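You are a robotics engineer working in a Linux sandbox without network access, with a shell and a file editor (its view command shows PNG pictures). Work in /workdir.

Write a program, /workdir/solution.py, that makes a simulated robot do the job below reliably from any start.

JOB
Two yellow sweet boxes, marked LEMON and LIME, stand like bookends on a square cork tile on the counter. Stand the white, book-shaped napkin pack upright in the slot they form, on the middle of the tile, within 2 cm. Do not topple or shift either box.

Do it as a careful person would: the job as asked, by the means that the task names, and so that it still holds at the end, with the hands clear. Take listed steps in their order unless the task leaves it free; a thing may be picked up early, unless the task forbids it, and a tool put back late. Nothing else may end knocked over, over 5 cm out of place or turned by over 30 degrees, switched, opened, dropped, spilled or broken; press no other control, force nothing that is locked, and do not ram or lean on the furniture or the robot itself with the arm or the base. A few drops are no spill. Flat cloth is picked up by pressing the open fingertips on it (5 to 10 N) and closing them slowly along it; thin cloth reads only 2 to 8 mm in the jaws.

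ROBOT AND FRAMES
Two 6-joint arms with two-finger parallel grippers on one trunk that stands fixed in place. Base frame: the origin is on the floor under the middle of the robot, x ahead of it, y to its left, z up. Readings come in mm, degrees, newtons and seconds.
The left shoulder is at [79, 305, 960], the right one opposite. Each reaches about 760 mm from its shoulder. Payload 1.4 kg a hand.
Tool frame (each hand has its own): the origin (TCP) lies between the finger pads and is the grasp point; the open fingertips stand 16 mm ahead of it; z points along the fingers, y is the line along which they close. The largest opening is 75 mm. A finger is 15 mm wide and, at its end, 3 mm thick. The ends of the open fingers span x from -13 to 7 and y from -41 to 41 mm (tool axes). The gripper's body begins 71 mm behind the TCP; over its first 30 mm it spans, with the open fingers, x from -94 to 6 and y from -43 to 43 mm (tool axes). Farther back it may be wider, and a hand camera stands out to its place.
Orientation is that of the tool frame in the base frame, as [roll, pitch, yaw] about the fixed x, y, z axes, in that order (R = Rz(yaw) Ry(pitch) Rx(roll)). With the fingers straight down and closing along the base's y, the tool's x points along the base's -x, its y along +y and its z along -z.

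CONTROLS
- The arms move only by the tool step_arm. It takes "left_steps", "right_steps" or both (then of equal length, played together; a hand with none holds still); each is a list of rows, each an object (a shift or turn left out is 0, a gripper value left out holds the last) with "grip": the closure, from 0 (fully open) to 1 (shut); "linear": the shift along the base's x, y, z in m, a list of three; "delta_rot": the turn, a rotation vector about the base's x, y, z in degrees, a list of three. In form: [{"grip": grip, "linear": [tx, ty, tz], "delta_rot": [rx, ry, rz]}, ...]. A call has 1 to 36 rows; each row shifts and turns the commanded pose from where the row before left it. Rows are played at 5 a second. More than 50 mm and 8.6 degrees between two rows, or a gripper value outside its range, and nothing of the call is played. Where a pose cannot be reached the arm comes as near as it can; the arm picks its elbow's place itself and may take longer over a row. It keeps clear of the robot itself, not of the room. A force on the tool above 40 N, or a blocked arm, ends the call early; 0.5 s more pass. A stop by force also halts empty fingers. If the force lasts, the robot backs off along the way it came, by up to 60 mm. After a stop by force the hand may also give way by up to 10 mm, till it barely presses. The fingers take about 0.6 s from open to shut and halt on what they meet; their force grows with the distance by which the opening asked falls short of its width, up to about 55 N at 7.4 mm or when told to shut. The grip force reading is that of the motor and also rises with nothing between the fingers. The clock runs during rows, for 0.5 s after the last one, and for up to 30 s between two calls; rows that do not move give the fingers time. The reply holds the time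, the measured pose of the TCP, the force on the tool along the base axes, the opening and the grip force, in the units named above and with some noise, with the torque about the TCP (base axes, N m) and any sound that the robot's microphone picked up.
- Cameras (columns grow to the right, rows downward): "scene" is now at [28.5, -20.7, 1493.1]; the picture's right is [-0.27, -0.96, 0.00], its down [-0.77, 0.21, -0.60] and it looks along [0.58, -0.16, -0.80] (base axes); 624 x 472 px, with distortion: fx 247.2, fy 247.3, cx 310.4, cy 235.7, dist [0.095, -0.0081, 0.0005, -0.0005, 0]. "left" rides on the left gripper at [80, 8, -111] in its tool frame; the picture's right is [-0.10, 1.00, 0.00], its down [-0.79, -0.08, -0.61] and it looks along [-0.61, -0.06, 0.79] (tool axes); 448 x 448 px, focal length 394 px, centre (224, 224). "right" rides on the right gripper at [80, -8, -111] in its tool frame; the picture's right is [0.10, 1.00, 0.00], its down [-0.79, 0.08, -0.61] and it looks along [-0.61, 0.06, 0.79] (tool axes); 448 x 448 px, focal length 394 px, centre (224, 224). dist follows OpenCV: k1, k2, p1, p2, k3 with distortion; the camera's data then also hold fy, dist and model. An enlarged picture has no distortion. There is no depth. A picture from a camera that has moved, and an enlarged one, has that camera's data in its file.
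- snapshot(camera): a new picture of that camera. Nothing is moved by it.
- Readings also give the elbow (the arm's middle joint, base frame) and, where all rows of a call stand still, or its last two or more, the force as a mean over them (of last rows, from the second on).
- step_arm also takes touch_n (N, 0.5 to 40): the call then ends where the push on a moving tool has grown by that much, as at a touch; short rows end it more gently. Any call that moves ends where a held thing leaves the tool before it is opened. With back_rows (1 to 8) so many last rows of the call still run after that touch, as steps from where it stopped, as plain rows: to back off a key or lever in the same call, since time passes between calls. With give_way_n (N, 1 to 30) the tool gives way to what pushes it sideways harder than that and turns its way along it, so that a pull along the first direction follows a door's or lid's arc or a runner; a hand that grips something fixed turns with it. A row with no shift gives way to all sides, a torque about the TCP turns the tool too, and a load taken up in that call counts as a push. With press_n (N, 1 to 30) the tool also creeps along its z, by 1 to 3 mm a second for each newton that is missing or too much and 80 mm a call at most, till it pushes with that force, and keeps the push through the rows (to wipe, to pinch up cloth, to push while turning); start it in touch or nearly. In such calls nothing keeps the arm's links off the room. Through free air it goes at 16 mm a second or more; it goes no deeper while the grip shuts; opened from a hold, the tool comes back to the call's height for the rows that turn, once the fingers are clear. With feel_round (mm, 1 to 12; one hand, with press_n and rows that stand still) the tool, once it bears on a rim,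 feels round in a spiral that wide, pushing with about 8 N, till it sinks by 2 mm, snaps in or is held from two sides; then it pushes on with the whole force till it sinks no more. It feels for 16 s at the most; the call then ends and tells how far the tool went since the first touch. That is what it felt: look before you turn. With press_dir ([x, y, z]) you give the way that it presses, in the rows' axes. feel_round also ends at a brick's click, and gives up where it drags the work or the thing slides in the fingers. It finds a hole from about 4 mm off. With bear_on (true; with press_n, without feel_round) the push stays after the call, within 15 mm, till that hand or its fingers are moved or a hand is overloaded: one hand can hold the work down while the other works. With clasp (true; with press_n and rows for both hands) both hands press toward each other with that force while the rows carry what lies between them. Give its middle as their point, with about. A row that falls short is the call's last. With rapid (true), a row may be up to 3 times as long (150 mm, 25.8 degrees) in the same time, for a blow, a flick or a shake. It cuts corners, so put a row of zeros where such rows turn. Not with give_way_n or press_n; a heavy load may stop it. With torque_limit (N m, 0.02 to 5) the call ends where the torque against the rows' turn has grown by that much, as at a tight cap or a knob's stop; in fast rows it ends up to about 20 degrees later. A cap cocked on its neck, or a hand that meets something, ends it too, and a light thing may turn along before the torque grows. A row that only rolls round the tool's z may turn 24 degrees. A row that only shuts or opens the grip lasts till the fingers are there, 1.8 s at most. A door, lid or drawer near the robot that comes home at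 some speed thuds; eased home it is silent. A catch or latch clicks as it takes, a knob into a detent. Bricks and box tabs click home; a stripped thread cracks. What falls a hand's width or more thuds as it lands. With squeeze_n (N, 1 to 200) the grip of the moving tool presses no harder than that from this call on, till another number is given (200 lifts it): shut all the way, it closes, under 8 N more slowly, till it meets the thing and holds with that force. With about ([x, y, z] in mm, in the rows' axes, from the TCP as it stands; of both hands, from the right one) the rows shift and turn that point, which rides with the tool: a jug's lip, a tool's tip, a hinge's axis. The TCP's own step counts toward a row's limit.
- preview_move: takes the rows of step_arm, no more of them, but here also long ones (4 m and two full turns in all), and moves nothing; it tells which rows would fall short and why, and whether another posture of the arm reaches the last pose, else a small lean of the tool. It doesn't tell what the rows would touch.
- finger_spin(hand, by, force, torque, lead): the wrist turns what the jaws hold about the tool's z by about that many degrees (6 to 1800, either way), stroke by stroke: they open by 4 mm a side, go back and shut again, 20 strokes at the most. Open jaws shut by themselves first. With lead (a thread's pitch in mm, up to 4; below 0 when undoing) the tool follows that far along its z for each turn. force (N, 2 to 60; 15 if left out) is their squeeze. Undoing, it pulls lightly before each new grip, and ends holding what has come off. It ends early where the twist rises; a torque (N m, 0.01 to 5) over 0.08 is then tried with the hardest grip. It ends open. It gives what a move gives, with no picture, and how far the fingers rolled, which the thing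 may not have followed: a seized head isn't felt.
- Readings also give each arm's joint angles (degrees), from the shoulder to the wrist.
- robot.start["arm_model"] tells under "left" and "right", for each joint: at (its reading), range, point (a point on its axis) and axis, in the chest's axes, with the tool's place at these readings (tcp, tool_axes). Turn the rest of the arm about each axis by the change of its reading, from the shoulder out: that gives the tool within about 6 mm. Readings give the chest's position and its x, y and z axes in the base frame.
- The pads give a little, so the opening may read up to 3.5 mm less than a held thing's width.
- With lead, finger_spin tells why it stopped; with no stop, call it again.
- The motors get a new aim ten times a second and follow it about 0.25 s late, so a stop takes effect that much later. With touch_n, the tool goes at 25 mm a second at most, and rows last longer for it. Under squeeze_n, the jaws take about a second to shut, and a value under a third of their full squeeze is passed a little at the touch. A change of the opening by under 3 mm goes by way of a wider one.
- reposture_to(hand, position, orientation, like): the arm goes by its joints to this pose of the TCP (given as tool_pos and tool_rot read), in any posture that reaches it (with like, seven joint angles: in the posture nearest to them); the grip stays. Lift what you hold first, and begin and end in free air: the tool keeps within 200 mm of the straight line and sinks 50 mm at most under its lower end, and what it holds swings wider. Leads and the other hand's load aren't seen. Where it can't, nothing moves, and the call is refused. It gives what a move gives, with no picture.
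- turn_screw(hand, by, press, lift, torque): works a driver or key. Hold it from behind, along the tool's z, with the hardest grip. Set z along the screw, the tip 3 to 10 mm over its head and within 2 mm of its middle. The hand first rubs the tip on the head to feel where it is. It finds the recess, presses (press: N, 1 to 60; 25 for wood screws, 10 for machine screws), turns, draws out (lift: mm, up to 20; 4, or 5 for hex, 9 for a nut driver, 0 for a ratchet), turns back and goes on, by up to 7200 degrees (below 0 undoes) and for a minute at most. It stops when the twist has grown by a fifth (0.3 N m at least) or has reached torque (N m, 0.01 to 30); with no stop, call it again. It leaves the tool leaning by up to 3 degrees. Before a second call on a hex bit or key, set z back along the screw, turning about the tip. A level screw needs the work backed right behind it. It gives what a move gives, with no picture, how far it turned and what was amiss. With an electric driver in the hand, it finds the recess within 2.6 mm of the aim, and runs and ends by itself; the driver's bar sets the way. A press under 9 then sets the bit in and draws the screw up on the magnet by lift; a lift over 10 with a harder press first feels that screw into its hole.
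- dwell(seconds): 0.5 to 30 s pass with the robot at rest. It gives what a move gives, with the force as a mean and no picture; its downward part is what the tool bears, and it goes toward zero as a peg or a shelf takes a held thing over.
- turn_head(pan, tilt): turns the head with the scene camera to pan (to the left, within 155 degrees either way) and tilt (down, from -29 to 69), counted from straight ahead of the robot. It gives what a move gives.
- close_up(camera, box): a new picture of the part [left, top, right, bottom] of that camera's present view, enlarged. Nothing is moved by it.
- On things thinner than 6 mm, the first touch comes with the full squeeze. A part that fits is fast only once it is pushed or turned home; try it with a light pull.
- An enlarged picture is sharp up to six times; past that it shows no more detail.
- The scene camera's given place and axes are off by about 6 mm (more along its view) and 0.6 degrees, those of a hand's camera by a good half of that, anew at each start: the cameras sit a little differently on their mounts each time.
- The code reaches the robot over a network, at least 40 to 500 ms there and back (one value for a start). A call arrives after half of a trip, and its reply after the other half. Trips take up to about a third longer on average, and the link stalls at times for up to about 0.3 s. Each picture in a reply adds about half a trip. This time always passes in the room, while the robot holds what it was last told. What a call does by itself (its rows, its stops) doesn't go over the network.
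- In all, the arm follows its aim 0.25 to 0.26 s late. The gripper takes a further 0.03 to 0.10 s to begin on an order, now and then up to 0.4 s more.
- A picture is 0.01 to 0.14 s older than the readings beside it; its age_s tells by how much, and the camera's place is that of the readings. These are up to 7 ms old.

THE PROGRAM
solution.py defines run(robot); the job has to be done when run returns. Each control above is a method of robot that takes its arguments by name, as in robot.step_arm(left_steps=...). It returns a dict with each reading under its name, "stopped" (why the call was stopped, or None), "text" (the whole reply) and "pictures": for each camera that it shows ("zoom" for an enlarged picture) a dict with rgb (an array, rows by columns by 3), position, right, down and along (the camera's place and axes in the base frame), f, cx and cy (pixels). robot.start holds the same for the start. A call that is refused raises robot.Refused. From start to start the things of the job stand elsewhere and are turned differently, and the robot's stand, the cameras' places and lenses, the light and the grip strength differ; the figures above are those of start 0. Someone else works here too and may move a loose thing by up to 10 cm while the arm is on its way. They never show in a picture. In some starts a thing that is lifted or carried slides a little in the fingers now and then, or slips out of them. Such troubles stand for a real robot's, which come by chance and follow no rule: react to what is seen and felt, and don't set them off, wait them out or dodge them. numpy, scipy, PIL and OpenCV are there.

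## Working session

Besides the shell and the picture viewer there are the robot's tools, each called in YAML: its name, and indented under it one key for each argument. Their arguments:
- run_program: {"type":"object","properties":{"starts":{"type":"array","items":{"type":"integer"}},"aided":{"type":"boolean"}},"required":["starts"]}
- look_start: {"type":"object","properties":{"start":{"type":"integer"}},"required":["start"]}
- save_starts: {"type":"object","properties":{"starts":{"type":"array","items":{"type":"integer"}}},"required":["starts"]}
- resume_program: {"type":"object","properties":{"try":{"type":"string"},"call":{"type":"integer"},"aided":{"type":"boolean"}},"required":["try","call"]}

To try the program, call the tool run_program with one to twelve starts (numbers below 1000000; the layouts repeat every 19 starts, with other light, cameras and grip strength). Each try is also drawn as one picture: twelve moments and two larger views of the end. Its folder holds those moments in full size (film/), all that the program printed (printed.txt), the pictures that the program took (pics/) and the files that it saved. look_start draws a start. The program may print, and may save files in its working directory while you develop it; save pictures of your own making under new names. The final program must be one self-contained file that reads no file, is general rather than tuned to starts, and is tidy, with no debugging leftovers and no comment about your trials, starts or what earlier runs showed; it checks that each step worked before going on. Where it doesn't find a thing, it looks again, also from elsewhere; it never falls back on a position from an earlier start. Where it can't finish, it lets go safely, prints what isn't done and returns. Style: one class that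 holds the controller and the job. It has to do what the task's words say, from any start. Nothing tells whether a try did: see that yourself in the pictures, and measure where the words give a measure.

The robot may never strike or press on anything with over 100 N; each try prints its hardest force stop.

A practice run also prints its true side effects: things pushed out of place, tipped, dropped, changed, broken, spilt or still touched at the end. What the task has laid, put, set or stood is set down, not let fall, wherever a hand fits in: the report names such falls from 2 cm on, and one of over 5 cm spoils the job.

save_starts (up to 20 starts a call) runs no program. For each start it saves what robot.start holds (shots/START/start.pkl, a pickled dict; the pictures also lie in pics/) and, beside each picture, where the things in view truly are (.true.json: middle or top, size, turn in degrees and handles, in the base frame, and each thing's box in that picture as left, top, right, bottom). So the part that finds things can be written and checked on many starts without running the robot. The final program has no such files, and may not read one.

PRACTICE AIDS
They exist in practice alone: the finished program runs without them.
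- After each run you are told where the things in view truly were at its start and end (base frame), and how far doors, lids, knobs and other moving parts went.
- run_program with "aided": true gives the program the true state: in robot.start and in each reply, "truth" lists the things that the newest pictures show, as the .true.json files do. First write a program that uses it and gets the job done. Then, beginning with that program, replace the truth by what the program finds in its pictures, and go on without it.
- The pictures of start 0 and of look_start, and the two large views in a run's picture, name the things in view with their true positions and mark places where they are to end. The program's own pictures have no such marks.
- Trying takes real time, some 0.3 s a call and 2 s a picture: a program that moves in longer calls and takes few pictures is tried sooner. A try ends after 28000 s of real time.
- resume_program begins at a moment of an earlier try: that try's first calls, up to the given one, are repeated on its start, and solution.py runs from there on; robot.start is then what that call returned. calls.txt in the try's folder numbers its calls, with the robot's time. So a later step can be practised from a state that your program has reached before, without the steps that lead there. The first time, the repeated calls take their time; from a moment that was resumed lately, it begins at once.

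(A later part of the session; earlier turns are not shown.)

```bash
cd /workdir/dev; cat p3_vision.py
```

```text
# ------------------------------------------------------------------ vision

Shape = namedtuple("Shape", "blocks points tangents faces radii inside colour")
Fit = namedtuple("Fit", "quality pose state covariance")
EDGE_BINS = 12
GOOD_FIT, FAIR_FIT = 0.76, 0.6


def make_shape(blocks, inside, colour, step):
    """Sample the edges of blocks given as (centre, size, rounding)."""
    rows = []
    for centre, size, radius in blocks:
        half = size / 2 - radius
        for k, a, b in product(range(3), (-1, 1), (-1, 1)):
            along, first, second = np.roll(np.eye(3), -k, axis=0) * [[1], [a], [b]]
            count = int(2 * half[k] / step)
            for t in (np.arange(count) + 0.5) / max(count, 1) * 2 - 1:
                rows.append((centre + half * (t * along + first + second), along, (first, second), radius))
    return Shape(blocks, *map(np.array, zip(*rows)), inside, colour)


def ramp(value, low, high):
    return np.clip((value - low) / (high - low), 0.0, 1.0)


def whiteness(rgb):
    return ramp(rgb.min(-1) / (rgb.max(-1) + 1), 0.3, 0.7) * ramp(rgb.max(-1), 60, 100)


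def yellowness(rgb):
    red, green, blue = np.moveaxis(rgb + 1, -1, 0)
    return ramp(green / red, 0.72, 0.88) * ramp(blue / green, 0.85, 0.65) * ramp(green, 60, 100)


PACK = make_shape([(np.zeros(3), PACK_SIZE, PACK_ROUNDING)],
                  lattice(PACK_SIZE - 18, (3, 2, 5)), whiteness, 5.0)
SLOT = make_shape([(LEMON_AT, BOX_SIZE, 0.0), (LIME_AT, BOX_SIZE, 0.0), (UP * TILE_SIZE / 2, TILE_SIZE, 0.0)],
                  np.vstack([lattice(BOX_SIZE - 12, (6, 1, 3), at) for at in (LEMON_AT, LIME_AT)]),
                  yellowness, 7.0)


def project(picture, points):
    offset = points - picture["position"]
    depth = np.maximum(offset @ picture["along"], 5.0)
    x, y = offset @ picture["right"] / depth, offset @ picture["down"] / depth
    k1, k2, p1, p2, k3 = picture.get("dist", np.zeros(5))
    r2 = np.minimum(x * x + y * y, 4.0)
    gain = 1 + r2 * (k1 + r2 * (k2 + r2 * k3))
    x, y = (x * gain + 2 * p1 * x * y + p2 * (r2 + 2 * x * x),
            y * gain + 2 * p2 * x * y + p1 * (r2 + 2 * y * y))
    return np.stack([picture["cx"] + picture["f"] * x,
                     picture["cy"] + picture.get("fy", picture["f"]) * y], -1) - 0.5


def look_up(image, pixels, outside=0):
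    """Nearest pixel values, with a given value beyond the picture's border."""
    column, row = np.moveaxis(np.rint(pixels).astype(int), -1, 0)
    height, width = image.shape
    within = (column >= 0) & (column < width) & (row >= 0) & (row < height)
    return np.where(within, image[row.clip(0, height - 1), column.clip(0, width - 1)], outside)


def colours_at(picture, points):
    pixels = project(picture, points).astype(np.float32)
    flat = cv2.remap(picture["rgb"], pixels.reshape(len(pixels), -1, 2), None, cv2.INTER_LINEAR)
    return flat.reshape(points.shape).astype(float)


def cover(picture, bodies, margin):
    """Mask of the pixels near the convex hulls of some sets of points."""
    mask = np.zeros(picture["rgb"].shape[:2], np.uint8)
    for points in bodies:
        hull = cv2.convexHull(np.rint(project(picture, points)).clip(-9999, 9999).astype(np.int32))
        cv2.fillConvexPoly(mask, hull, 1)
        cv2.polylines(mask, [hull], True, 1, 2 * margin + 1)
    return mask > 0


def hidden_by_blocks(shape, points, eye):
    hidden = np.zeros(len(points), bool)
    ray = unit(eye - points) + 1e-9
    for centre, size, radius in shape.blocks:
        half = size / 2 - radius - 0.4
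        a, b = (centre - half - points) / ray, (centre + half - points) / ray
        hidden |= np.maximum(np.minimum(a, b).max(-1), 0) < np.maximum(a, b).min(-1)
    return hidden


def outline(picture, shape, pose, covered):
    """The edge points that the camera sees: own coordinates, pixels, outward normals, rim flags."""
    eye = (inverse(pose) @ np.append(picture["position"], 1))[:3]
    sight = eye - shape.points
    facing = dot(shape.faces, sight[:, None]) > shape.radii[:, None]
    rim = facing[:, 0] != facing[:, 1]
    outward = unit(np.cross(shape.tangents, sight))
    outward *= np.where(dot(outward, shape.faces.sum(1)) < 0, -1, 1)[:, None]
    points = shape.points + shape.radii[:, None] * outward
    pixels, ahead, beside = project(picture, carry_points(pose, np.stack(
        [points, points + shape.tangents, points + outward])))
    normals = unit((ahead - pixels)[:, ::-1] * [1, -1])
    normals *= np.where(dot(normals, beside - pixels) < 0, -1, 1)[:, None]
    seen = (rim | (facing.all(1) & (shape.radii == 0))) & ~hidden_by_blocks(shape, points, eye)
    if covered is not None:
        seen &= ~look_up(covered, pixels, True)
    return points[seen], pixels[seen], normals[seen], rim[seen]


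def cue_maps(picture, shape, covered, contrast, stride):
    """Coarse maps in 0..1: one for each edge direction, then the shape's colour and its absence."""
    rgb = cv2.GaussianBlur(picture["rgb"].astype(np.float32), (0, 0), 0.3 + 0.45 * stride)
    dx, dy = (cv2.Sobel(rgb, -1, *order) / 8 for order in ((1, 0), (0, 1)))
    maps = []
    for angle in np.arange(EDGE_BINS) * np.pi / EDGE_BINS:
        c, s = float(np.cos(angle)), float(np.sin(angle))
        edge = np.linalg.norm(c * dx + s * dy, axis=-1) - 2 * np.linalg.norm(c * dy - s * dx, axis=-1)
        edge = np.maximum(edge, 0)
        maps.append(edge / (edge + contrast))
    colour = shape.colour(rgb)
    maps = np.array(maps + [colour, 1 - colour], np.float32)
    maps[:, covered] = 0.3
    return maps[:, ::stride, ::stride]


def sweep(picture, shape, poses, covered, reach, stride, contrast, colour_weight):
    """Slide each pose's outline over the picture; gives (score, pose index, pixel shift), best first."""
    n = int(reach // stride)
    maps = np.pad(cue_maps(picture, shape, covered, contrast, stride), ((0, 0), (2 * n + 1,) * 2, (2 * n + 1,) * 2),
                  constant_values=0.3)
    windows = np.lib.stride_tricks.sliding_window_view(maps, (2 * n + 1,) * 2, axis=(1, 2))

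    def response(channel, pixels):
        column, row = (np.rint(pixels / stride).astype(int) + n + 1).T
        return windows[channel, row.clip(0, windows.shape[1] - 1), column.clip(0, windows.shape[2] - 1)].mean(0)

    found = []
    for index, pose in enumerate(poses):
        _, pixels, normals, rim = (part[::2] for part in outline(picture, shape, pose, None))
        if not rim.any():
            continue
        score = response(np.rint(heading_of(normals) / 180 * EDGE_BINS).astype(int) % EDGE_BINS, pixels)
        if colour_weight:
            inside = response(EDGE_BINS, project(picture, carry_points(pose, shape.inside)))
            around = response(EDGE_BINS + 1, (pixels + 3 * stride * normals)[rim])
            score = score + colour_weight * inside * (0.5 + around)
        row, column = np.unravel_index(score.argmax(), score.shape)
        found.append((score.max(), index, stride * np.array([column - n, row - n])))
    return sorted(found, key=lambda item: -item[0])


def edge_offsets(rgb, pixels, normals, spread, contrast):
    """How far along each normal the likeliest edge lies, and how clear it is."""
    across = np.arange(-int(2 * spread) - 3, int(2 * spread) + 4)
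    along = normals[:, ::-1] * [1, -1]
    strip = (pixels[:, None, None] + across[:, None, None] * normals[:, None, None]
             + np.arange(-4, 5)[:, None] * along[:, None, None]).astype(np.float32)
    profile = cv2.remap(rgb, strip.reshape(len(pixels), -1, 2), None, cv2.INTER_LINEAR,
                        borderMode=cv2.BORDER_REPLICATE).reshape(strip.shape[:3] + (3,)).mean(2)
    slope = np.linalg.norm(profile[:, 2:] - profile[:, :-2], axis=-1) / 2
    before, here, after = slope[:, :-2], slope[:, 1:-1], slope[:, 2:]
    clear = here ** 2 / (here ** 2 + contrast ** 2) * ((here >= before) & (here > after))
    place = across[2:-2] + 0.5 * (after - before) / np.maximum(2 * here - before - after, 1e-3)
    best = np.arange(len(pixels)), (clear * here ** 0.25 * np.exp(-0.5 * (across[2:-2] / spread) ** 2)).argmax(1)
    return place[best].clip(across[0], across[-1]), clear[best]


def settle(picture, rgb, shape, place, mean, covariance, state, slide, covered, contrast):
    """Draw the outline onto the picture's edges, beginning with a slide by some pixels."""
    prior = information = inverse(covariance)
    quality = 0.0
    for spread in (None, None, 5.0, 4.0, 3.0, 2.5, 2.0, 1.5, 1.5):
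        poses = place(state + np.vstack([np.zeros(len(state)), 0.01 * np.eye(len(state))]))
        if spread is None:
            if slide.ndim == 1:
                slide = project(picture, carry_points(poses[0], shape.inside)) + slide
            moved = project(picture, carry_points(poses, shape.inside)).reshape(len(poses), -1)
            miss, weight = slide.ravel() - moved[0], np.full(slide.size, 0.01)
        else:
            points, pixels, normals, _ = outline(picture, shape, poses[0], covered)
            if len(points) < 10:
                return Fit(0.0, poses[0], state, covariance)
            miss, clear = edge_offsets(rgb, pixels, normals, spread, contrast)
            moved = dot(project(picture, carry_points(poses, points)), normals)
            weight = clear / (1 + (1.5 * miss / spread) ** 2) ** 2 / spread ** 2
            quality = np.sum(clear * np.exp(-0.5 * (miss / 1.5) ** 2)) / (len(points) + 3)
        slopes = (moved[1:] - moved[0]) / 0.01
        information = prior + (slopes * weight) @ slopes.T
        state = state + np.linalg.solve(information, slopes @ (weight * miss) + prior @ (mean - state))
    surprise = (state - mean) @ prior @ (state - mean)
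    return Fit(quality - 0.005 * surprise, place(state), state, inverse(information))


def fit_shape(picture, shape, place, mean, covariance, guesses=None, covered=None,
              reach=45, contrast=2.5, colour_weight=0.4):
    """Find the state for which place(state) lays the shape's edges on those in the picture."""
    if covered is None:
        covered = cover(picture, [], 0)
    if guesses is None:
        guesses = np.vstack([mean, RANDOM.multivariate_normal(mean, covariance, 150)])
    rgb = cv2.GaussianBlur(picture["rgb"].astype(np.float32), (0, 0), 0.8)
    found = sweep(picture, shape, place(guesses), covered, reach, 3, contrast, colour_weight)
    starts = [(guesses[index], slide) for _, index, slide in found[:10]] + [(mean, np.zeros(2))]
    return max((settle(picture, rgb, shape, place, mean, covariance, state, slide, covered, contrast)
                for state, slide in starts), key=lambda fit: fit.quality)


def likely_places(picture, shape, rest, covered, count):
    """Where on the counter a wide picture may show the shape, resting as given: [x, y, heading]."""
    spots = np.array(list(product(np.arange(340.0, 800.0, 100.0), np.arange(-550.0, 600.0, 100.0),
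                                  np.arange(0.0, 180.0, 12.0))))
    poses = level_pose(spots[:, 0], spots[:, 1], COUNTER_Z, spots[:, 2]) @ rest
    places = []
    for _, index, slide in sweep(picture, shape, poses, covered, picture["f"] / 11, 1, 8.0, 0.5):
        here, *near = project(picture, poses[index, :3, 3] + [[0, 0, 0], [1, 0, 0], [0, 1, 0]])
        spot = spots[index] + np.append(np.linalg.lstsq((near - here).T, slide, rcond=None)[0], 0)
        if all(np.hypot(*(spot - other)[:2]) > 70 for other in places):
            places.append(spot)
        if len(places) == count:
            break
    return places


def fit_on_counter(picture, shape, rest, spot, height_spread=4.0, covered=None):
    """Fit a shape that rests on the counter near a spot, turned any way.

    The state is x, y, heading, and the height and tilts that the camera's own error adds.
    """
    def place(state):
        x, y, heading, lift, roll, pitch = np.moveaxis(state, -1, 0)
        return level_pose(x, y, COUNTER_Z + lift, heading) @ turn(0, roll) @ turn(1, pitch) @ rest

    def best_of(centre, headings, lifts):
        guesses = np.array([[*centre, heading, lift, 0.0, 0.0] for heading in headings for lift in lifts])
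        return fit_shape(picture, shape, place, np.array([*spot, 0.0, 0.0, 0.0]),
                         np.diag(np.square([60.0, 60.0, 9999.0, height_spread, 0.7, 0.7])), guesses, covered, reach=75)

    fits = [best_of(spot[:2], np.arange(-180.0, 180.0, 3.1), [0.0])]
    for half_turn in (0.0, 180.0):
        fits.append(best_of(fits[0].state[:2], fits[0].state[2] + half_turn + np.array([-1.5, 0.0, 1.5]),
                            height_spread * np.linspace(-2.7, 2.7, 13)))
    return max(fits, key=lambda fit: fit.quality)


def on_counter(fit):
    return level_pose(*fit.state[:2], COUNTER_Z, fit.state[2])


def fit_in_slot(picture, slot):
    """Fit the pack as standing on the tile.  The state begins with x, y and heading in the slot's frame."""
    def place(state):
        x, y, heading, lift, roll, pitch = np.moveaxis(state, -1, 0)
        return slot @ level_pose(x, y, lift, heading) @ turn(0, roll) @ turn(1, pitch) @ ON_TILE

    nearer = LIME_AT if (picture["position"] - slot[:3, 3]) @ slot[:3, 1] > 0 else LEMON_AT
    covered = cover(picture, [carry_points(slot, corners(BOX_SIZE, nearer))], 3)
    guesses = np.outer(np.arange(-90.0, 90.0, 3.0), np.eye(6)[2])
    spread = np.array([40.0, 20.0, 9999.0, 1.5, 1.0, 1.0])
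    return fit_shape(picture, PACK, place, np.zeros(6), np.diag(spread ** 2), guesses, covered, reach=90)


def shows_pack(picture, fit, least):
    """Whether a fit of the pack lies on edges all round and on white within."""
    white = whiteness(colours_at(picture, carry_points(fit.pose, PACK.inside)))
    return fit.quality > least and white.mean() > 0.25


def slid_by(picture, held, covered):
    """How far the top edge of the held pack shows below where it should be."""
    drop, across = np.meshgrid(np.arange(-6.0, 52.0, 0.5), np.arange(-9.0, 10.0), indexing="ij")
    points = carry_points(held, np.stack([0 * drop, across, -drop], -1) + (PACK_SIZE / 2 - 2) * [-1, 0, 1])
    shades = np.log(np.median(colours_at(picture, points), 1) + 25)
    steps = np.abs(shades[6:] - shades[:-6]).mean(-1) * ~look_up(covered, project(picture, points[3:-3, 9]), True)
    if steps.max() < 0.2:
        return 0.0
    lowest = np.flatnonzero(steps >= max(0.2, 0.4 * steps.max()))[-1]
    steps[:max(lowest - 6, 0)] = 0.0
    return drop[3 + steps.argmax(), 0]
```

```bash
cd /workdir/dev; cat p4_room.py p5_plan.py
```

```text
# -------------------------------------------------------------------- room

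Room = namedtuple("Room", "slot edge clutter")
CELL = 10.0
GRID_CORNER = np.array([100.0, -750.0, COUNTER_Z])
GRID_SHAPE = (90, 150, 45)


def counter_edge(picture, supported):
    """The x of the counter's front edge, short of an x that is known to be on the counter.

    There the bright top gives way to the darker cabinets for good.
    """
    behind = 40
    x, y = np.meshgrid(np.arange(supported + 2.0 * behind, 200.0, -2.0), np.arange(-220.0, 220.0, 4.0), indexing="ij")
    shades = colours_at(picture, np.stack([x, y, np.full_like(x, COUNTER_Z)], -1))[..., 1]
    shades = np.log(np.median(shades, 1) + 1)
    steps = [shades[i - 5:i].mean() - shades[i:i + 5].mean() + 3 * (shades[i - behind:i].mean() - shades[i:i + 60].mean())
             for i in range(behind, len(shades) - 10)]
    return x[behind + np.argmax(steps), 0]


def clutter_field(picture, edge, known):
    """Distance, over a grid, to whatever stands on the counter and is neither wood nor masked as known."""
    points = GRID_CORNER + CELL * np.moveaxis(np.indices(GRID_SHAPE), 0, -1)
    red, green, blue = np.moveaxis(cv2.medianBlur(picture["rgb"], 3).astype(float), -1, 0)
    pixels = project(picture, points)
    usual = np.median(look_up(red, pixels[int((edge - GRID_CORNER[0]) / CELL):, :, 0][:25, 45:105]))
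    wood = (red > 0.4 * usual) & (green < 1.02 * red) & (blue < 0.55 * red)
    foreign = cv2.morphologyEx((~wood).astype(np.uint8), cv2.MORPH_OPEN, np.ones((3, 3)))
    foreign = cv2.morphologyEx(foreign, cv2.MORPH_CLOSE, np.ones((5, 5))) > 0
    filled = np.logical_and.accumulate(look_up(foreign | known, pixels, True), -1)
    filled &= ~look_up(known, pixels[:, :, :1], False) & (points[..., 0] > edge + 25)
    return distance_transform_edt(~filled, CELL)


# ---------------------------------------------------------------- planning
# A cost is a rough chance of mishap in per cent; at BLOCKED something touches
# or is out of reach.  A grasp is the tool's pose in the pack's frame.

Move = namedtuple("Move", "cost hand grasp source route target final")
BLOCKED = 100.0
REGRASP_COST = 3.0
TRAVEL_COST, HEIGHT_COST, OVERHANG_COST = 0.004, 0.06, 0.08
CARRY_HEIGHT, ENTRY_HEIGHT = 40.0, 30.0
SEARCH_MARGIN, WIDE_OPEN_MARGIN = 20.0, 5.0
APPROACH = shift(x=np.linspace(-100.0, 0.0, 6), z=np.array([18.0, 18.0, 18.0, 18.0, 12.0, 0.0]))
PACK_BALL = 10.0
PACK_BALLS = lattice(PACK_SIZE - 2 * PACK_BALL, (3, 2, 4))
PARKED = {hand: tool_pose(205.0, 345.0 * side, 1045.0, 18.0 * side, 38.0) for hand, side in SIDES.items()}


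def box_gap(points, centre, size):
    beyond = np.abs(points - centre) - np.asarray(size) / 2
    return np.linalg.norm(np.maximum(beyond, 0), axis=-1) + np.minimum(beyond.max(-1), 0)


def danger(gap, scale):
    gap = gap / scale
    return BLOCKED * (np.exp(-np.maximum(gap, 0)) - np.minimum(gap, 0)) + 1.5 * np.exp(-np.maximum(gap, 0) / 6)


def room_gaps(room, points, radii):
    """Least gaps of some balls to the boxes and tile, to the counter and to the clutter."""
    local = carry_points(inverse(room.slot), points)
    cells = np.rint((points - GRID_CORNER) / CELL).astype(int).clip(0, np.array(GRID_SHAPE) - 1)
    gaps = (np.min([box_gap(local, centre, size) for centre, size, _ in SLOT.blocks], 0),
            points[..., 2] - COUNTER_Z, room.clutter[tuple(np.moveaxis(cells, -1, 0))])
    return np.stack([(gap - radii).min(-1) for gap in gaps], -1)


def path_cost(room, hand, error, path, grasp=None, keep_off=None, margin=0.0):
    """Cost of paths of the tool or, with a grasp, of the held pack.

    keep_off is the pose and size of one more block to avoid; margin widens the arm.
    """
    tool = path if grasp is None else path @ grasp
    balls = arm_balls(hand, tool)
    other_arm = box_gap(balls, (60.0, -345.0 * SIDES[hand], 1100.0), (400.0, 170.0, 500.0))
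    trunk = np.minimum(box_gap(balls, UP * 480, (240.0, 800.0, 980.0)), box_gap(balls, UP * 800, (160.0, 160.0, 1600.0)))
    dangers = [danger(room_gaps(room, balls, BALL_RADII + margin), np.array([3.0, 5.0, 9.0])),
               danger((np.minimum(other_arm, trunk) - BALL_RADII).min(-1, keepdims=True), 5.0),
               danger(joints_for(hand, tool, error)[1][..., None], 2.2)]
    exposure = np.full(path.shape[:-2], TRAVEL_COST)
    if keep_off is not None:
        gap = box_gap(carry_points(inverse(keep_off[0]), balls), 0.0, keep_off[1]) - BALL_RADII
        dangers.append(danger(gap.min(-1, keepdims=True), 9.0))
    if grasp is not None:
        gaps = room_gaps(room, carry_points(path, PACK_BALLS), PACK_BALL)
        dangers.append(danger(gaps, np.array([3.5, 7.0, 9.0])))
        exposure += (HEIGHT_COST * ramp(gaps[..., 1], CARRY_HEIGHT, 100.0)
                     + OVERHANG_COST * ramp(path[..., 0, 3] - room.edge, 50.0, 10.0))
    dangers = np.concatenate(dangers, -1)
    return ((dangers.max(-2) + 0.3 * dangers.mean(-2)).sum(-1)
            + (strides(path) * (exposure[..., 1:] + exposure[..., :-1]) / 2).sum(-1))


def strides(path):
    """Lengths of a path's steps; a turn counts as the way of a point 150 mm off its axis."""
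    change = np.diff(path[..., :3, :], axis=-3) * [106.0, 106.0, 106.0, 1.0]
    return np.linalg.norm(change, axis=(-2, -1))


def thinned(path, stride):
    """The poses of a path that lie about a stride apart, without the first and with the last."""
    way = np.cumsum(strides(path))
    marks = np.linspace(0, way[-1], int(way[-1] / stride) + 2)[1:-1]
    return path[np.unique(np.append(np.abs(way - marks[:, None]).argmin(1) + 1, len(way)))]


def find_route(room, hand, error, start, end, grasp=None, keep_off=None, margin=0.0):
    """A cheap path between two poses with level y axes, by way of two points that are searched at random."""
    ends = np.array([[*pose[:3, 3], heading_of(pose[:3, 1]) - 90.0, heading_of(pose[2, 2::-2] * [1, -1])]
                     for pose in (start, end)])
    ends[1, 3:] = ends[0, 3:] + wrap(ends[1, 3:] - ends[0, 3:])
    weights = np.maximum(1 - np.abs(np.linspace(0, 3, 25)[:, None] - np.arange(4)), 0)
    spread = np.outer([0, 1, 1, 0], (110, 110, 70, 25, 15) if grasp is None else (130, 130, 50, 25, 0))
    best = np.linspace(*ends, 4)[None]
    for count, width in ((220, 1.0), (110, 0.5), (80, 0.25), (60, 0.12), (50, 0.06)):
        change = RANDOM.normal(size=(count, 4, 5)) + RANDOM.normal(size=(count, 1, 5))
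        change *= 0.7 * width * spread * (RANDOM.random((count, 1, 5)) < 0.6)
        tries = np.concatenate([best, best[RANDOM.integers(len(best), size=count)] + change])
        x, y, z, heading, tip = np.moveaxis(weights @ tries, -1, 0)
        paths = level_pose(x, y, z, heading) @ turn(1, tip)
        costs = path_cost(room, hand, error, paths, grasp, keep_off, margin)
        best = tries[np.argsort(costs)[:count // 20]]
    return costs.min(), paths[costs.argmin()]


def viewpoint(room, hand, error, pack, like):
    """A free tool pose from which the hand's camera sees the slot, with the joints near those of another pose."""
    heading, pitch, aside, rise, distance = RANDOM.uniform(
        (-90, 35, -10, 20, 260), (90, 58, 10, 29, 360), (2000, 5)).T
    seen_at = shift(*CAMERA_AT) @ turn(1, -rise) @ turn(0, aside) @ shift(z=distance)
    tools = tool_pose(*room.slot[:3, 3] + 40 * UP, heading, pitch) @ shift(*-seen_at[:, :3, 3].T)
    unlike = np.abs(arm_joints(hand, tools)[0] - arm_joints(hand, like)[0]).sum(-1)
    costs = path_cost(room, hand, error, tools[:, None], None, (pack, PACK_SIZE), SEARCH_MARGIN)
    return tools[np.argmin(costs + 0.03 * unlike)]


def grasp_at(pitch):
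    """A grasp across the thickness, near the top; a level hand grips higher, to keep its camera off the counter."""
    return tool_pose(-15.0, 0.0, PACK_SIZE[2] / 2 - np.interp(pitch, (72, 80), (42, 34)), 0.0, pitch)


def approach(packs, grasp):
    """The tool's path to resting packs, from where it first looks at them."""
    return packs[..., None, :, :] @ APPROACH @ grasp


def ways_out(packs, grasp):
    """The tool's paths from packs that it lets go: backward, slanting or upward."""
    ends = np.array([[-85.0, 0.0, 25.0], [-65.0, 0.0, 65.0], [-15.0, 0.0, 90.0]])
    return packs[..., None, None, :, :] @ pose_of(np.linspace(0, ends, 5, axis=1), np.eye(3)) @ grasp


def visit_cost(room, hand, error, packs, grasp):
    reach = joints_for(hand, packs @ grasp, error)[1] > 0
    costs = np.full(reach.shape, np.inf)
    costs[reach] = path_cost(room, hand, error, approach(packs[reach], grasp), margin=WIDE_OPEN_MARGIN)
    return costs


def ways_in(room, inside):
    """Straight paths of the pack that end over the tile's middle, and what each costs for being askew."""
    skews = np.array([0.0, -6.0, 6.0, -12.0, 12.0, -18.0, 18.0, 90.0])
    offsets = [(0, 0, 0)] if inside else [(-135, 0, 0), (130, 0, 0), (0, 0, 75)]
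    ends = level_pose(0.0, SLOT_MIDDLE * ramp(np.abs(skews), 0.0, 24.0), ENTRY_HEIGHT, skews) @ ON_TILE
    paths = [room.slot @ shift(*np.linspace(offset, 0, 9).T) @ end @ face
             for end in ends for face in EITHER_FACE for offset in offsets]
    return np.array(paths), np.repeat(np.minimum(0.4 * np.abs(skews), 12.0), 2 * len(offsets))


def lowered(pack):
    """The pose in which the pack meets the counter straight below."""
    return shift(z=COUNTER_Z - carry_points(pack, corners(PACK_SIZE))[:, 2].min()) @ pack


def can_leave(room, hand, error, pack, grasp):
    """Whether the pack would stand safely in a pose on the counter, and could be taken from there again."""
    gaps = room_gaps(room, carry_points(pack, PACK_BALLS), PACK_BALL)
    return (lean_of(pack) < 5 and pack[0, 3] > room.edge + 60 and gaps[::2].min() > 25
            and visit_cost(room, hand, error, pack[None], grasp)[0] < 8)


def resting_spots(room, rest):
    """Poses all over the counter where the pack may be left for a while, and what each costs."""
    x, y, heading = np.array(list(product(room.edge + np.arange(70.0, 300.0, 30.0), np.arange(-320.0, 330.0, 40.0),
                                          np.arange(0.0, 180.0 if rest is STANDING else 360.0, 15.0)))).T
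    spots = level_pose(x, y, COUNTER_Z, heading) @ rest
    gaps = room_gaps(room, carry_points(spots, PACK_BALLS), PACK_BALL)
    costs = danger(gaps[:, ::2], 16.0).sum(-1) + danger(x - room.edge, 16.0)
    return spots[costs < 10], costs[costs < 10] - costs.min()


def plan_move(room, errors, pack):
    """The next carry: into the slot, or to a spot where the pack can be taken anew.  None if there is none."""
    upright = lean_of(pack) < 45
    grasps = [grasp_at(pitch) for pitch in np.arange(45.0, 81.0, 5.0)]
    if not upright:
        grasps = [grasp @ roll for grasp in grasps + [grasp_at(p) for p in (95.0, 115.0, 135.0)] for roll in EITHER_FACE]
    holds = list(product(SIDES, grasps))
    ways, skew_costs = ways_in(room, np.hypot(*(pack - room.slot)[:2, 3]) < 80)
    spots, spot_costs = (np.concatenate(part) for part in zip(
        *(resting_spots(room, rest) for rest in (STANDING, ON_SIDE)[:1 if upright else 2])))

    def visits(packs):
        return np.array([visit_cost(room, hand, errors[hand], packs, grasp) for hand, grasp in holds])

    def cheapest(source, ends, end_costs, tries):
        """Carries from a resting pose, tried in the order of their promise; gives (move, index of its end)."""
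        picks = visits(source @ EITHER_FACE)
        promise = picks.min(1)[:, None] + end_costs + TRAVEL_COST * np.linalg.norm((ends - source)[:, :3, 3], axis=-1)
        for _ in range(tries):
            hold, end = np.unravel_index(promise.argmin(), promise.shape)
            if promise[hold, end] >= BLOCKED:
                return
            (hand, grasp), start = holds[hold], source @ EITHER_FACE[picks[hold].argmin()]
            cost, route = find_route(room, hand, errors[hand], shift(z=CARRY_HEIGHT) @ start, ends[end], grasp)
            yield Move(cost + picks[hold].min() + end_costs[hold, end], hand, grasp, start, route, None, False), end
            alike = np.linalg.norm((ends - ends[end])[:, :3, 3], axis=-1) < 50
            promise[np.ix_([other == hand for other, _ in holds], alike)] += 0.5 * min(cost, 40.0)
            promise[hold, end] = np.inf

    targets = shift(z=-ENTRY_HEIGHT) @ ways[:, -1]
    placing = skew_costs + [path_cost(room, hand, errors[hand], ways, grasp)
                            + path_cost(room, hand, errors[hand], ways_out(targets, grasp)).min(-1)
                            for hand, grasp in holds]

    def direct_moves(source, tries):
        return [move._replace(target=targets[way], final=True)
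                for move, way in cheapest(source, ways[:, 0], placing, tries)]

    stops = (spots[:, None] @ EITHER_FACE).reshape(-1, 4, 4)
    leaving = visits(stops)
    taking = leaving.reshape(len(holds), -1, 2).min(-1) + spot_costs + REGRASP_COST
    leaving += TRAVEL_COST * np.linalg.norm((stops - room.slot)[:, :2, 3], axis=-1)
    to_go = [(taking + placing.min(1)[:, None]).min(0).repeat(2)]
    for _ in range(3):
        to_go.append((taking + (leaving + to_go[-1]).min(1)[:, None] + 10.0).min(0).repeat(2))
    moves = direct_moves(pack, 6)
    for move, stop in cheapest(pack, shift(z=CARRY_HEIGHT) @ stops, leaving + np.min(to_go, 0), 3):
        if all(move.cost < other.cost for other in moves):
            hoped = [stage[stop] for stage in to_go]
            onward = [REGRASP_COST + spot_costs[stop // 2] + other.cost for other in direct_moves(stops[stop], 3)]
            moves.append(move._replace(cost=move.cost - min(hoped) + min(onward + [min(hoped[1:]) + 20.0]), target=stops[stop]))
    return min((move for move in moves if move.cost < BLOCKED), key=lambda move: move.cost, default=None)
```

```bash
cd /workdir/dev; cat p6_job.py; cat devlog.py
```

```text
# --------------------------------------------------------------------- job

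HEAD_VIEWS = ((-3.0, 48.0), (25.0, 52.0), (-30.0, 52.0), (0.0, 65.0))
ON_TARGET, ALLOWED = 13.0, 20.0
FUSSY_ROUNDS, WORKING_ROUNDS, ROUNDS = 12, 20, 23
SAFE_GRIP = 16.0
PRESS_DEPTH = 4.0
SLOT_SPREAD = (0.5, 0.5, 0.4)
HELD_SPREAD = (8.0, 3.0, 2.0, 1.5, 4.0, 1.0)
MOST_TRIM = np.array([15.0, 15.0, 36.0, 6.0, 6.0, 6.0])
OPEN, LOOSE, SHUT = 0.0, 0.1, 1.0
STILL = {"linear": [0.0, 0.0, 0.0]}


class NapkinJob:
    """Looks, plans one carry, does it, and looks again until the pack stands in the slot."""

    def __init__(self, robot):
        self.robot = robot
        self.state = dict(robot.start)
        self.command = {hand: self.reading(hand) for hand in SIDES}
        self.trim = {hand: np.zeros(6) for hand in SIDES}
        self.error = {hand: np.zeros(len(ERROR_SPREAD)) for hand in SIDES}
        self.doubt = {}
        self.wide = self.room = self.pack = self.grasp = self.busy = None
        self.aim = np.eye(4)
        self.pack_doubt = 0.0
        self.trail = []
        self.fussy = True

    # Moving

    def reading(self, hand):
        axes = Rotation.from_euler("xyz", self.state[hand + "_tool_rot"], degrees=True).as_matrix()
        return pose_of(self.state[hand + "_tool_pos"], axes)

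    def tool(self, hand):
        return true_pose(hand, self.reading(hand), self.error[hand])

    def play(self, hand, rows, **options):
        for first in range(0, len(rows), 36):
            self.state.update(self.robot.step_arm(**{hand + "_steps": rows[first:first + 36]}, **options))
            if self.state["stopped"]:
                self.command[hand], self.trim[hand] = self.reading(hand), np.zeros(6)
                raise RuntimeError(f"the {hand} arm was stopped: {self.state['stopped']}")

    def rows_to(self, hand, pose, stride=25.0):
        """The rows that take the command on to a true pose, by at most a stride each."""
        goal = arm_frames(hand, joints_for(hand, pose, self.error[hand])[0])[3]
        trim = nudge(self.trim[hand])
        goal = pose_of(goal[:3, 3] + trim[:3, 3], trim[:3, :3] @ goal[:3, :3])
        way, spin = (goal - self.command[hand])[:3, 3], turn_between(self.command[hand], goal)
        count = int(max(np.linalg.norm(way) / stride, np.linalg.norm(spin) / 8.0)) + 1
        self.command[hand], self.aim = goal, pose
        return [{"linear": list(way / count / 1000), "delta_rot": list(spin / count)}] * count

    def follow(self, hand, poses, stride=25.0):
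        self.play(hand, [row for pose in poses for row in self.rows_to(hand, pose, stride)])

    def arrive(self, hand, pose, within, higher=0.0):
        """Trim away the soft joints' sag until the tool is at a pose; it may stay higher by some more."""
        if np.abs(pose - self.aim).max() > 1e-6:
            self.follow(hand, [pose], 14.0)
        for tries_left in range(4, -1, -1):
            tool = self.tool(hand)
            miss = np.append((pose - tool)[:3, 3], turn_between(tool, pose))
            miss[2] -= np.clip(miss[2], -higher, 0.0)
            size = np.abs(miss * [1, 1, 1, 1.6, 1.6, 1.6]).max()
            if size < within or (not tries_left and size < within + 6):
                return
            if tries_left:
                self.trim[hand] = np.clip(self.trim[hand] + 0.9 * miss, -MOST_TRIM, MOST_TRIM)
                self.follow(hand, [pose])
        raise RuntimeError(f"the {hand} hand does not get to its place")

    def travel(self, hand, pose):
        """Take the empty hand to a pose, round everything that is known."""
        keep_off = self.pack, PACK_SIZE + 2 * self.pack_doubt * (1 - UP)
        _, route = find_route(self.room, hand, self.error[hand], self.tool(hand), pose, None, keep_off,
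                              WIDE_OPEN_MARGIN if hand in self.doubt else SEARCH_MARGIN)
        self.trim[hand] = np.zeros(6)
        self.follow(hand, thinned(route, 35.0), 45.0)

    def grip(self, hand, closure):
        self.play(hand, [{"grip": closure}, STILL])

    def holds_pack(self, hand):
        return abs(self.state[hand + "_width"] - PACK_SIZE[1]) < 6

    def raise_hands(self):
        for hand in SIDES:
            start = self.tool(hand)
            self.follow(hand, [shift(-20.0, 0.0, max(0.0, COUNTER_Z + 106 - start[2, 3])) @ start, PARKED[hand]], 40.0)
            self.grip(hand, OPEN)

    def use(self, hand):
        """Park the hand that is over the counter, unless it is the given one."""
        if self.busy not in (None, hand):
            self.travel(self.busy, PARKED[self.busy])
            self.command[self.busy] = self.reading(self.busy)
        self.busy = hand

    # Looking with the head

    def snapshot(self, camera):
        return self.robot.snapshot(camera=camera)["pictures"][camera]

    def close_up(self, point, half):
        height, width = self.wide["rgb"].shape[:2]
        pixel = project(self.wide, np.asarray(point)).clip(half, (width - half, height - half))
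        box = np.concatenate([pixel - half, pixel + half]).astype(int).tolist()
        return dict(self.robot.close_up(camera="scene", box=box)["pictures"]["zoom"], position=self.wide["position"])

    def arm_hulls(self):
        return [corners(2 * radius, centre) for hand in SIDES
                for centre, radius in zip(arm_balls(hand, self.tool(hand)), BALL_RADII)]

    def find_slot(self):
        """The slot's fit and the close-up that shows it, or None twice.  Its size tells the camera's true height."""
        for spot in likely_places(self.wide, SLOT, np.eye(4), cover(self.wide, self.arm_hulls(), 0), 3):
            picture = self.close_up((*spot[:2], COUNTER_Z + 60), 60)
            fit = fit_on_counter(picture, SLOT, np.eye(4), spot, height_spread=12.0)
            if fit.quality > FAIR_FIT:
                self.wide = dict(self.wide, position=self.wide["position"] - fit.state[3] * UP)
                return fit, picture
        return None, None

    def find_pack(self, slot, slot_picture):
        """The pack's pose, on the tile or on the counter, or None."""
        fit = fit_in_slot(slot_picture, slot.pose)
        if shows_pack(slot_picture, fit, FAIR_FIT) and np.abs(fit.state[:2]).max() < TILE_SIZE[0] / 2:
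            return on_counter(slot) @ level_pose(*fit.state[:2], 0.0, fit.state[2]) @ ON_TILE
        for rests in ([STANDING], [ON_SIDE, FLAT]):
            for spot in likely_places(self.wide, PACK, rests[-1], cover(self.wide, self.arm_hulls(), 0), 3):
                picture = self.close_up((*spot[:2], COUNTER_Z + rests[0][2, 3]), 48)
                fit, rest = max(((fit_on_counter(picture, PACK, rest, spot), rest) for rest in rests),
                                key=lambda pair: pair[0].quality)
                if shows_pack(picture, fit, GOOD_FIT):
                    return on_counter(fit) @ rest
        return None

    def survey(self):
        """With both hands parked, find the slot, the pack and the free room."""
        for pan, tilt in HEAD_VIEWS:
            self.state.update(self.robot.turn_head(pan=pan, tilt=tilt))
            self.wide = self.snapshot("scene")
            slot, picture = self.find_slot()
            pack = None if slot is None else self.find_pack(slot, picture)
            if pack is not None:
                known = [carry_points(slot.pose, corners(size, centre)) for centre, size, _ in SLOT.blocks]
                known = cover(self.wide, known + [carry_points(pack, corners(PACK_SIZE))] + self.arm_hulls(), 6)
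                edge = counter_edge(self.wide, min(slot.state[0] - 40, pack[0, 3]))
                self.room = Room(on_counter(slot), edge, clutter_field(self.wide, edge, known))
                self.pack, self.pack_doubt = pack, 0.0
                return
        raise RuntimeError("the pack and the slot were not both found")

    def check_slot(self, hand):
        """With the pack in hand, make sure that the slot is where it was."""
        if self.sight(hand, SLOT, self.room.slot, SLOT_SPREAD, 24) is not None:
            return
        picture = self.close_up(self.room.slot[:3, 3] + 60 * UP, 60)
        held = carry_points(self.tool(hand) @ inverse(self.grasp), corners(PACK_SIZE))
        spot = (*self.room.slot[:2, 3], heading_of(self.room.slot[:3, 0]))
        fit = fit_on_counter(picture, SLOT, np.eye(4), spot, 1.0, cover(picture, self.arm_hulls() + [held], 8))
        if fit.quality > FAIR_FIT and np.hypot(*fit.state[:2] - spot[:2]) > (12 if self.fussy else 20):
            raise RuntimeError("the slot is not where it was")

    # Looking with a hand

    def own_cover(self, hand, picture):
        hulls = hand_hulls(self.state[hand + "_width"])
        if self.grasp is not None:
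            hulls.append(carry_points(inverse(self.grasp), corners(PACK_SIZE)))
        return cover(picture, [carry_points(self.reading(hand), hull) for hull in hulls], 10)

    def sight(self, hand, shape, pose, spread, reach):
        """Find a thing near a pose with the hand's camera, and learn the arm's error from it; None if unseen."""
        picture, reading = self.snapshot(hand), self.reading(hand)
        count = len(ERROR_SPREAD)

        def moved(state):
            return pose @ level_pose(state[..., count], state[..., count + 1], 0.0, state[..., count + 2])

        doubt = self.doubt.get(hand, np.diag(ERROR_SPREAD ** 2)) + np.diag(ERROR_DRIFT ** 2)
        fit = fit_shape(picture, shape, lambda state: reading @ inverse(true_pose(hand, reading, state)) @ moved(state),
                        np.append(self.error[hand], np.zeros(3)), block_diag(doubt, np.diag(np.square(spread))),
                        covered=self.own_cover(hand, picture), reach=reach, contrast=2.0)
        least = GOOD_FIT if shape is PACK and self.fussy else FAIR_FIT
        if fit.quality < least or np.abs(fit.state[count:] / spread).max() > 3:
            return None
        self.error[hand], self.doubt[hand] = fit.state[:count], fit.covariance[:count, :count]
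        self.aim = self.tool(hand)
        return moved(fit.state)

    def calibrate(self, move):
        """Let a hand look at the slot in postures like those of a move."""
        hand = move.hand
        self.use(hand)
        for pack in (move.target, move.source):
            self.travel(hand, viewpoint(self.room, hand, self.error[hand], self.pack, pack @ move.grasp))
            self.sight(hand, SLOT, self.room.slot, SLOT_SPREAD, 90)
        if hand not in self.doubt:
            raise RuntimeError(f"the {hand} hand's camera does not show the slot")

    def check_grasp(self, hand):
        """Make sure of the pack in the fingers, and follow it if it has slid."""
        if not self.holds_pack(hand):
            raise RuntimeError("the pack is not in the fingers")
        picture, reading = self.snapshot(hand), self.reading(hand)
        covered = cover(picture, [carry_points(reading, hand_hulls(0.0)[0])], 8)
        held = reading @ inverse(self.grasp)
        seen = held @ shift(z=-slid_by(picture, held, covered))
        fit = fit_shape(picture, PACK, lambda six: seen @ nudge(six), np.zeros(6),
                        np.diag(np.square(HELD_SPREAD)), covered=covered, reach=12, colour_weight=0)
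        if fit.quality > FAIR_FIT:
            seen = fit.pose if abs(fit.state[4]) > 4 else seen @ shift(*fit.state[:2])
        if np.linalg.norm((seen - held)[:3, 3] * [1, 1, 0.4]) > 1.5 or np.abs(turn_between(held, seen)).max() > 1:
            self.grasp = inverse(seen) @ reading

    # Handling the pack

    def pick(self, move):
        hand, pack = move.hand, move.source
        self.use(hand)
        self.travel(hand, approach(pack, move.grasp)[0])
        for step, spread, reach in ((0, (5.0, 5.0, 1.5), 75), (2, (2.5, 2.5, 1.0), 30)):
            self.arrive(hand, approach(pack, move.grasp)[step], 6.0)
            pack = self.sight(hand, PACK, pack, spread, reach)
            if pack is None:
                del self.doubt[hand]
                raise RuntimeError("the pack is not where it was")
            self.pack = pack
        self.arrive(hand, approach(pack, move.grasp)[2], 4.0)
        self.grasp = move.grasp
        self.follow(hand, approach(pack, move.grasp)[3:], 14.0)
        self.arrive(hand, pack @ move.grasp, 3.0)
        self.grip(hand, SHUT)
        tool = inverse(pack) @ self.tool(hand)
        self.grasp = shift(tool[0, 3], 0.0, tool[2, 3]) @ turn(1, turn_between(move.grasp, tool)[1]) @ pose_of(
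            np.zeros(3), move.grasp[:3, :3])
        self.trail = [move.route[0]]
        if not self.holds_pack(hand):
            raise RuntimeError("the fingers did not close on the pack")

    def carry(self, hand, poses, within, least_grip):
        """Take the pack through poses, with a look at the grasp every few of them."""
        for part in np.array_split(poses, np.ceil(len(poses) / 5)):
            self.trail += list(part)
            self.follow(hand, part @ self.grasp)
            for _ in range(3):
                before = self.grasp
                self.arrive(hand, part[-1] @ self.grasp, within, higher=10.0)
                self.check_grasp(hand)
                if PACK_SIZE[2] / 2 - self.grasp[2, 3] < least_grip:
                    raise RuntimeError("the pack has slid too far in the fingers")
                if self.grasp is before:
                    break

    def set_down(self, hand, target, within):
        """Lower the pack until it bears on its support."""
        self.arrive(hand, shift(z=9.0) @ target @ self.grasp, within, higher=40.0)
        # Once the joints are rid of the load, their trim would push the pack aside.
        self.trim[hand] *= np.eye(6)[2]
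        for rows in (self.rows_to(hand, self.aim) + [STILL] * 8, [STILL] * 3, [STILL] * 5, [STILL] * 5):
            height = self.reading(hand)[2, 3]
            self.play(hand, rows, press_n=2.0, press_dir=[0.0, 0.0, -1.0])
            if height - self.reading(hand)[2, 3] < 1.0:
                break
        self.command[hand][2, 3] = self.reading(hand)[2, 3] - PRESS_DEPTH
        self.trim[hand][2] = 0.0
        if abs((self.tool(hand) - target @ self.grasp)[2, 3]) > 45:
            raise RuntimeError("the pack did not come down on its support")

    def let_go(self, hand):
        self.grip(hand, LOOSE)
        self.pack = self.tool(hand) @ inverse(self.grasp)
        ways, self.grasp = ways_out(self.pack, self.grasp), None
        way = ways[path_cost(self.room, hand, self.error[hand], ways).argmin()]
        self.follow(hand, way, 15.0)
        self.arrive(hand, way[-1], 12.0, higher=20.0)
        self.grip(hand, OPEN)

    def perform(self, move):
        hand, least_grip = move.hand, SAFE_GRIP if self.fussy else 0.0
        self.pick(move)
        self.carry(hand, move.route[:1], 7.0, least_grip)
        self.carry(hand, thinned(move.route, 22.0), 7.0, least_grip)
        if move.final:
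            self.check_slot(hand)
            self.arrive(hand, move.route[-1] @ self.grasp, 3.0, higher=10.0)
            self.carry(hand, np.linspace(move.route[-1], shift(z=ENTRY_HEIGHT) @ move.target, 11)[1:], 4.0, 0.0)
        self.set_down(hand, move.target, 2.2 if move.final else 5.0)
        self.let_go(hand)

    def put_aside(self, hand):
        """Take the pack back along its way to the first good place, and set it down there."""
        held = self.tool(hand) @ inverse(self.grasp)
        here = np.linalg.norm((self.trail - held)[:, :3, 3] * [1, 1, 0.3], axis=-1).argmin()
        back = next((index for index in range(here, 0, -1)
                     if can_leave(self.room, hand, self.error[hand], lowered(self.trail[index]), self.grasp)), 0)
        if back < here:
            self.follow(hand, np.array(self.trail[back:here + 1])[::-1] @ self.grasp)
        self.set_down(hand, lowered(self.trail[back]) if back else self.pack, 10.0)

    def withdraw(self):
        """Whatever has happened, leave the pack safely and park the hand."""
        hand = self.busy
        if self.grasp is not None:
            if self.holds_pack(hand):
                self.put_aside(hand)
            self.let_go(hand)
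        if hand and self.pack_doubt:
            tool = self.tool(hand)
            rise = shift(z=np.linspace(0, max(0.0, COUNTER_Z + 210 - tool[2, 3]), 5)) @ tool
            self.follow(hand, [tool, *rise[joints_for(hand, rise, self.error[hand])[1] > 3]], 40.0)
        self.use(None)

    # The job

    def off_target(self):
        """How far the pack stands from the tile's middle; infinite if it does not stand on the tile."""
        if abs(self.pack[2, 3] - COUNTER_Z - ON_TILE[2, 3]) > 1:
            return np.inf
        return np.hypot(*(self.pack - self.room.slot)[:2, 3])

    def next_move(self):
        move = plan_move(self.room, self.error, self.pack)
        while move is not None and move.hand not in self.doubt:
            self.calibrate(move)
            move = plan_move(self.room, self.error, self.pack)
        return move

    def run(self):
        reason = "it did not stay there"
        for count in range(ROUNDS):
            self.fussy = count < FUSSY_ROUNDS
            try:
                if self.wide is None:
                    self.raise_hands()
                self.withdraw()
                self.survey()
                finished = self.off_target() < ON_TARGET
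                move = None if finished or count >= WORKING_ROUNDS else self.next_move()
                if move is not None:
                    self.perform(move)
                elif self.off_target() < ALLOWED:
                    print(f"Done: the pack stands {self.off_target():.0f} mm from the middle of the tile.")
                    return
                else:
                    reason = "no safe way is left to take it there"
                    break
            except (RuntimeError, self.robot.Refused) as trouble:
                reason, self.pack_doubt = str(trouble), 100.0
                print(f"Looking again: {reason}.")
        print(f"Not done: the pack does not stand on the middle of the tile; {reason}.")


def run(robot):
    NapkinJob(robot).run()


# ---- DEV LOGGER (not part of the final program)
import pickle as _pk, time as _tm, traceback as _tb
np.set_printoptions(precision=1,suppress=True,linewidth=220)
_L=[]; _fo=None; _truth={}; _depth=[0]; _job=[None]; _n=[0]
def _say(*a): print('  '*_depth[0]+' '.join(str(x) for x in a),file=_fo,flush=True)
def _tp():
    t=_truth.get('napkin pack')
    return '' if t is None else f"TRUE {np.array(t['centre'])} yaw {t.get('yaw')} tilt {t.get('tilt')}"
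class _R:
    def __init__(s,r): s._r=r; s.start=r.start; s.Refused=r.Refused
    def __getattr__(s,n):
        def f(**k):
            r=getattr(s._r,n)(**k); _n[0]+=1
            for t in r.get('truth') or []:
                nm=t['name']
                if nm=='sweet box':
                    bx=[x for x in _truth if x.startswith('box')]; near=[x for x in bx if np.linalg.norm(np.subtract(_truth[x]['centre'],t['centre']))<55]
                    nm=near[0] if near else f'box{len(bx)}'
                o=_truth.get(nm); _truth[nm]=t
                if o and 'centre' in t and (o['centre']!=t['centre'] or wrap((o.get('yaw') or 0)-(t.get('yaw') or 0))) and (nm!='napkin pack' or _job[0].grasp is None and np.abs(np.subtract(o['centre'],t['centre'])).max()>2): _say('MOVED',nm,o['centre'],o.get('yaw'),'->',t['centre'],t.get('yaw'),'at',_n[0])
            if n=='step_arm':
                h='left' if 'left_steps' in k else 'right'; j=_job[0]
                ex=[l for l in r['text'].split('\n') if l and not l.startswith(('left_','right_','chest','head','time','left joints','right joints'))]
                _say(f"#{_n[0]} t{r['time_s']:.0f} {h[0]} n{len(k[h+'_steps'])}",np.array(r[h+'_tool_pos']),'lag',np.array(r[h+'_tool_pos'])-j.command[h][:3,3],'trim',j.trim[h],'F',np.array(r[h+'_wrist_force']).round(),'w',r[h+'_width'],_tp(),r['stopped'] or '',*ex)
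            return r
        return f
_fit=fit_shape
def fit_shape(picture,shape,*a,**k):
    f=_fit(picture,shape,*a,**k); cov=k.get('covered',a[4] if len(a)>4 else None)
    who=_tb.extract_stack()[-2].name
    _L.append((who,{x:(cv2.imencode('.png',v)[1] if x=='rgb' else v) for x,v in picture.items()},'PACK' if shape is PACK else 'SLOT',f.pose,f.quality,None if cov is None else np.packbits(cov)))
    _say(f'FIT[{len(_L)-1}]',who,_L[-1][2],f'q{f.quality:.2f} n{len(outline(picture,shape,f.pose,cov)[0])}',f.state); return f
_sp=shows_pack
def shows_pack(p,f,l):
    _say('white %.2f'%whiteness(colours_at(p,carry_points(f.pose,PACK.inside))).mean()); return _sp(p,f,l)
_sb=slid_by
def slid_by(*a):
    d=_sb(*a); _say('slid',d); return d
_pm=plan_move
def plan_move(room,errors,pack,*a):
    m=_pm(room,errors,pack,*a); _say('PLAN slot',room.slot[:2,3],round(float(heading_of(room.slot[:3,0]))),'edge',room.edge,'pack',pack[:3,3],round(float(heading_of(pack[:3,1])-90)),
      None if m is None else f"cost {m.cost:.1f} {m.hand} p{np.degrees(np.arccos(-m.grasp[2,2])):.0f} final {m.final} to {m.target[:3,3]} hd {heading_of(m.target[:3,1])-90:.0f} via {m.route[-1][:3,3]} zmax {m.route[:,2,3].max()-983:.0f}")
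    _pk.dump((room.slot,room.edge,np.packbits(room.clutter==0),errors,pack),open(f'plan{_n[0]}.pkl','wb')); return m
_fr=find_route
def find_route(*a):
    c,p=_fr(*a)
    if a[5] is None: _say(f'route cost {c:.1f} len {strides(p).sum():.0f}')
    return c,p
def _wrap(name):
    g=getattr(NapkinJob,name)
    def f(s,*a,**k):
        _say(name.upper()); _depth[0]+=1
        try: return g(s,*a,**k)
        except RuntimeError as e: _say('!!',e); raise
        finally:
            if name in('pick','set_down','carry') and s.grasp is not None: _say('believed',(s.tool(s.busy)@inverse(s.grasp))[:3,3],'grasp',s.grasp[:3,3],_tp())
            _depth[0]-=1
    setattr(NapkinJob,name,f)
for _m in ('survey','calibrate','pick','carry','set_down','let_go','withdraw','put_aside','check_slot'):
    if hasattr(NapkinJob,_m): _wrap(_m)
def run(robot):
    global _fo
    _fo=open('out.txt','w'); _L.clear(); _truth.clear(); _n[0]=0
    try:
        _job[0]=NapkinJob(_R(robot)); _job[0].run()
    except Exception: _say(_tb.format_exc()); print('CRASH',_tb.format_exc().splitlines()[-1])
    finally: _pk.dump(_L,open('fits.pkl','wb'))
```

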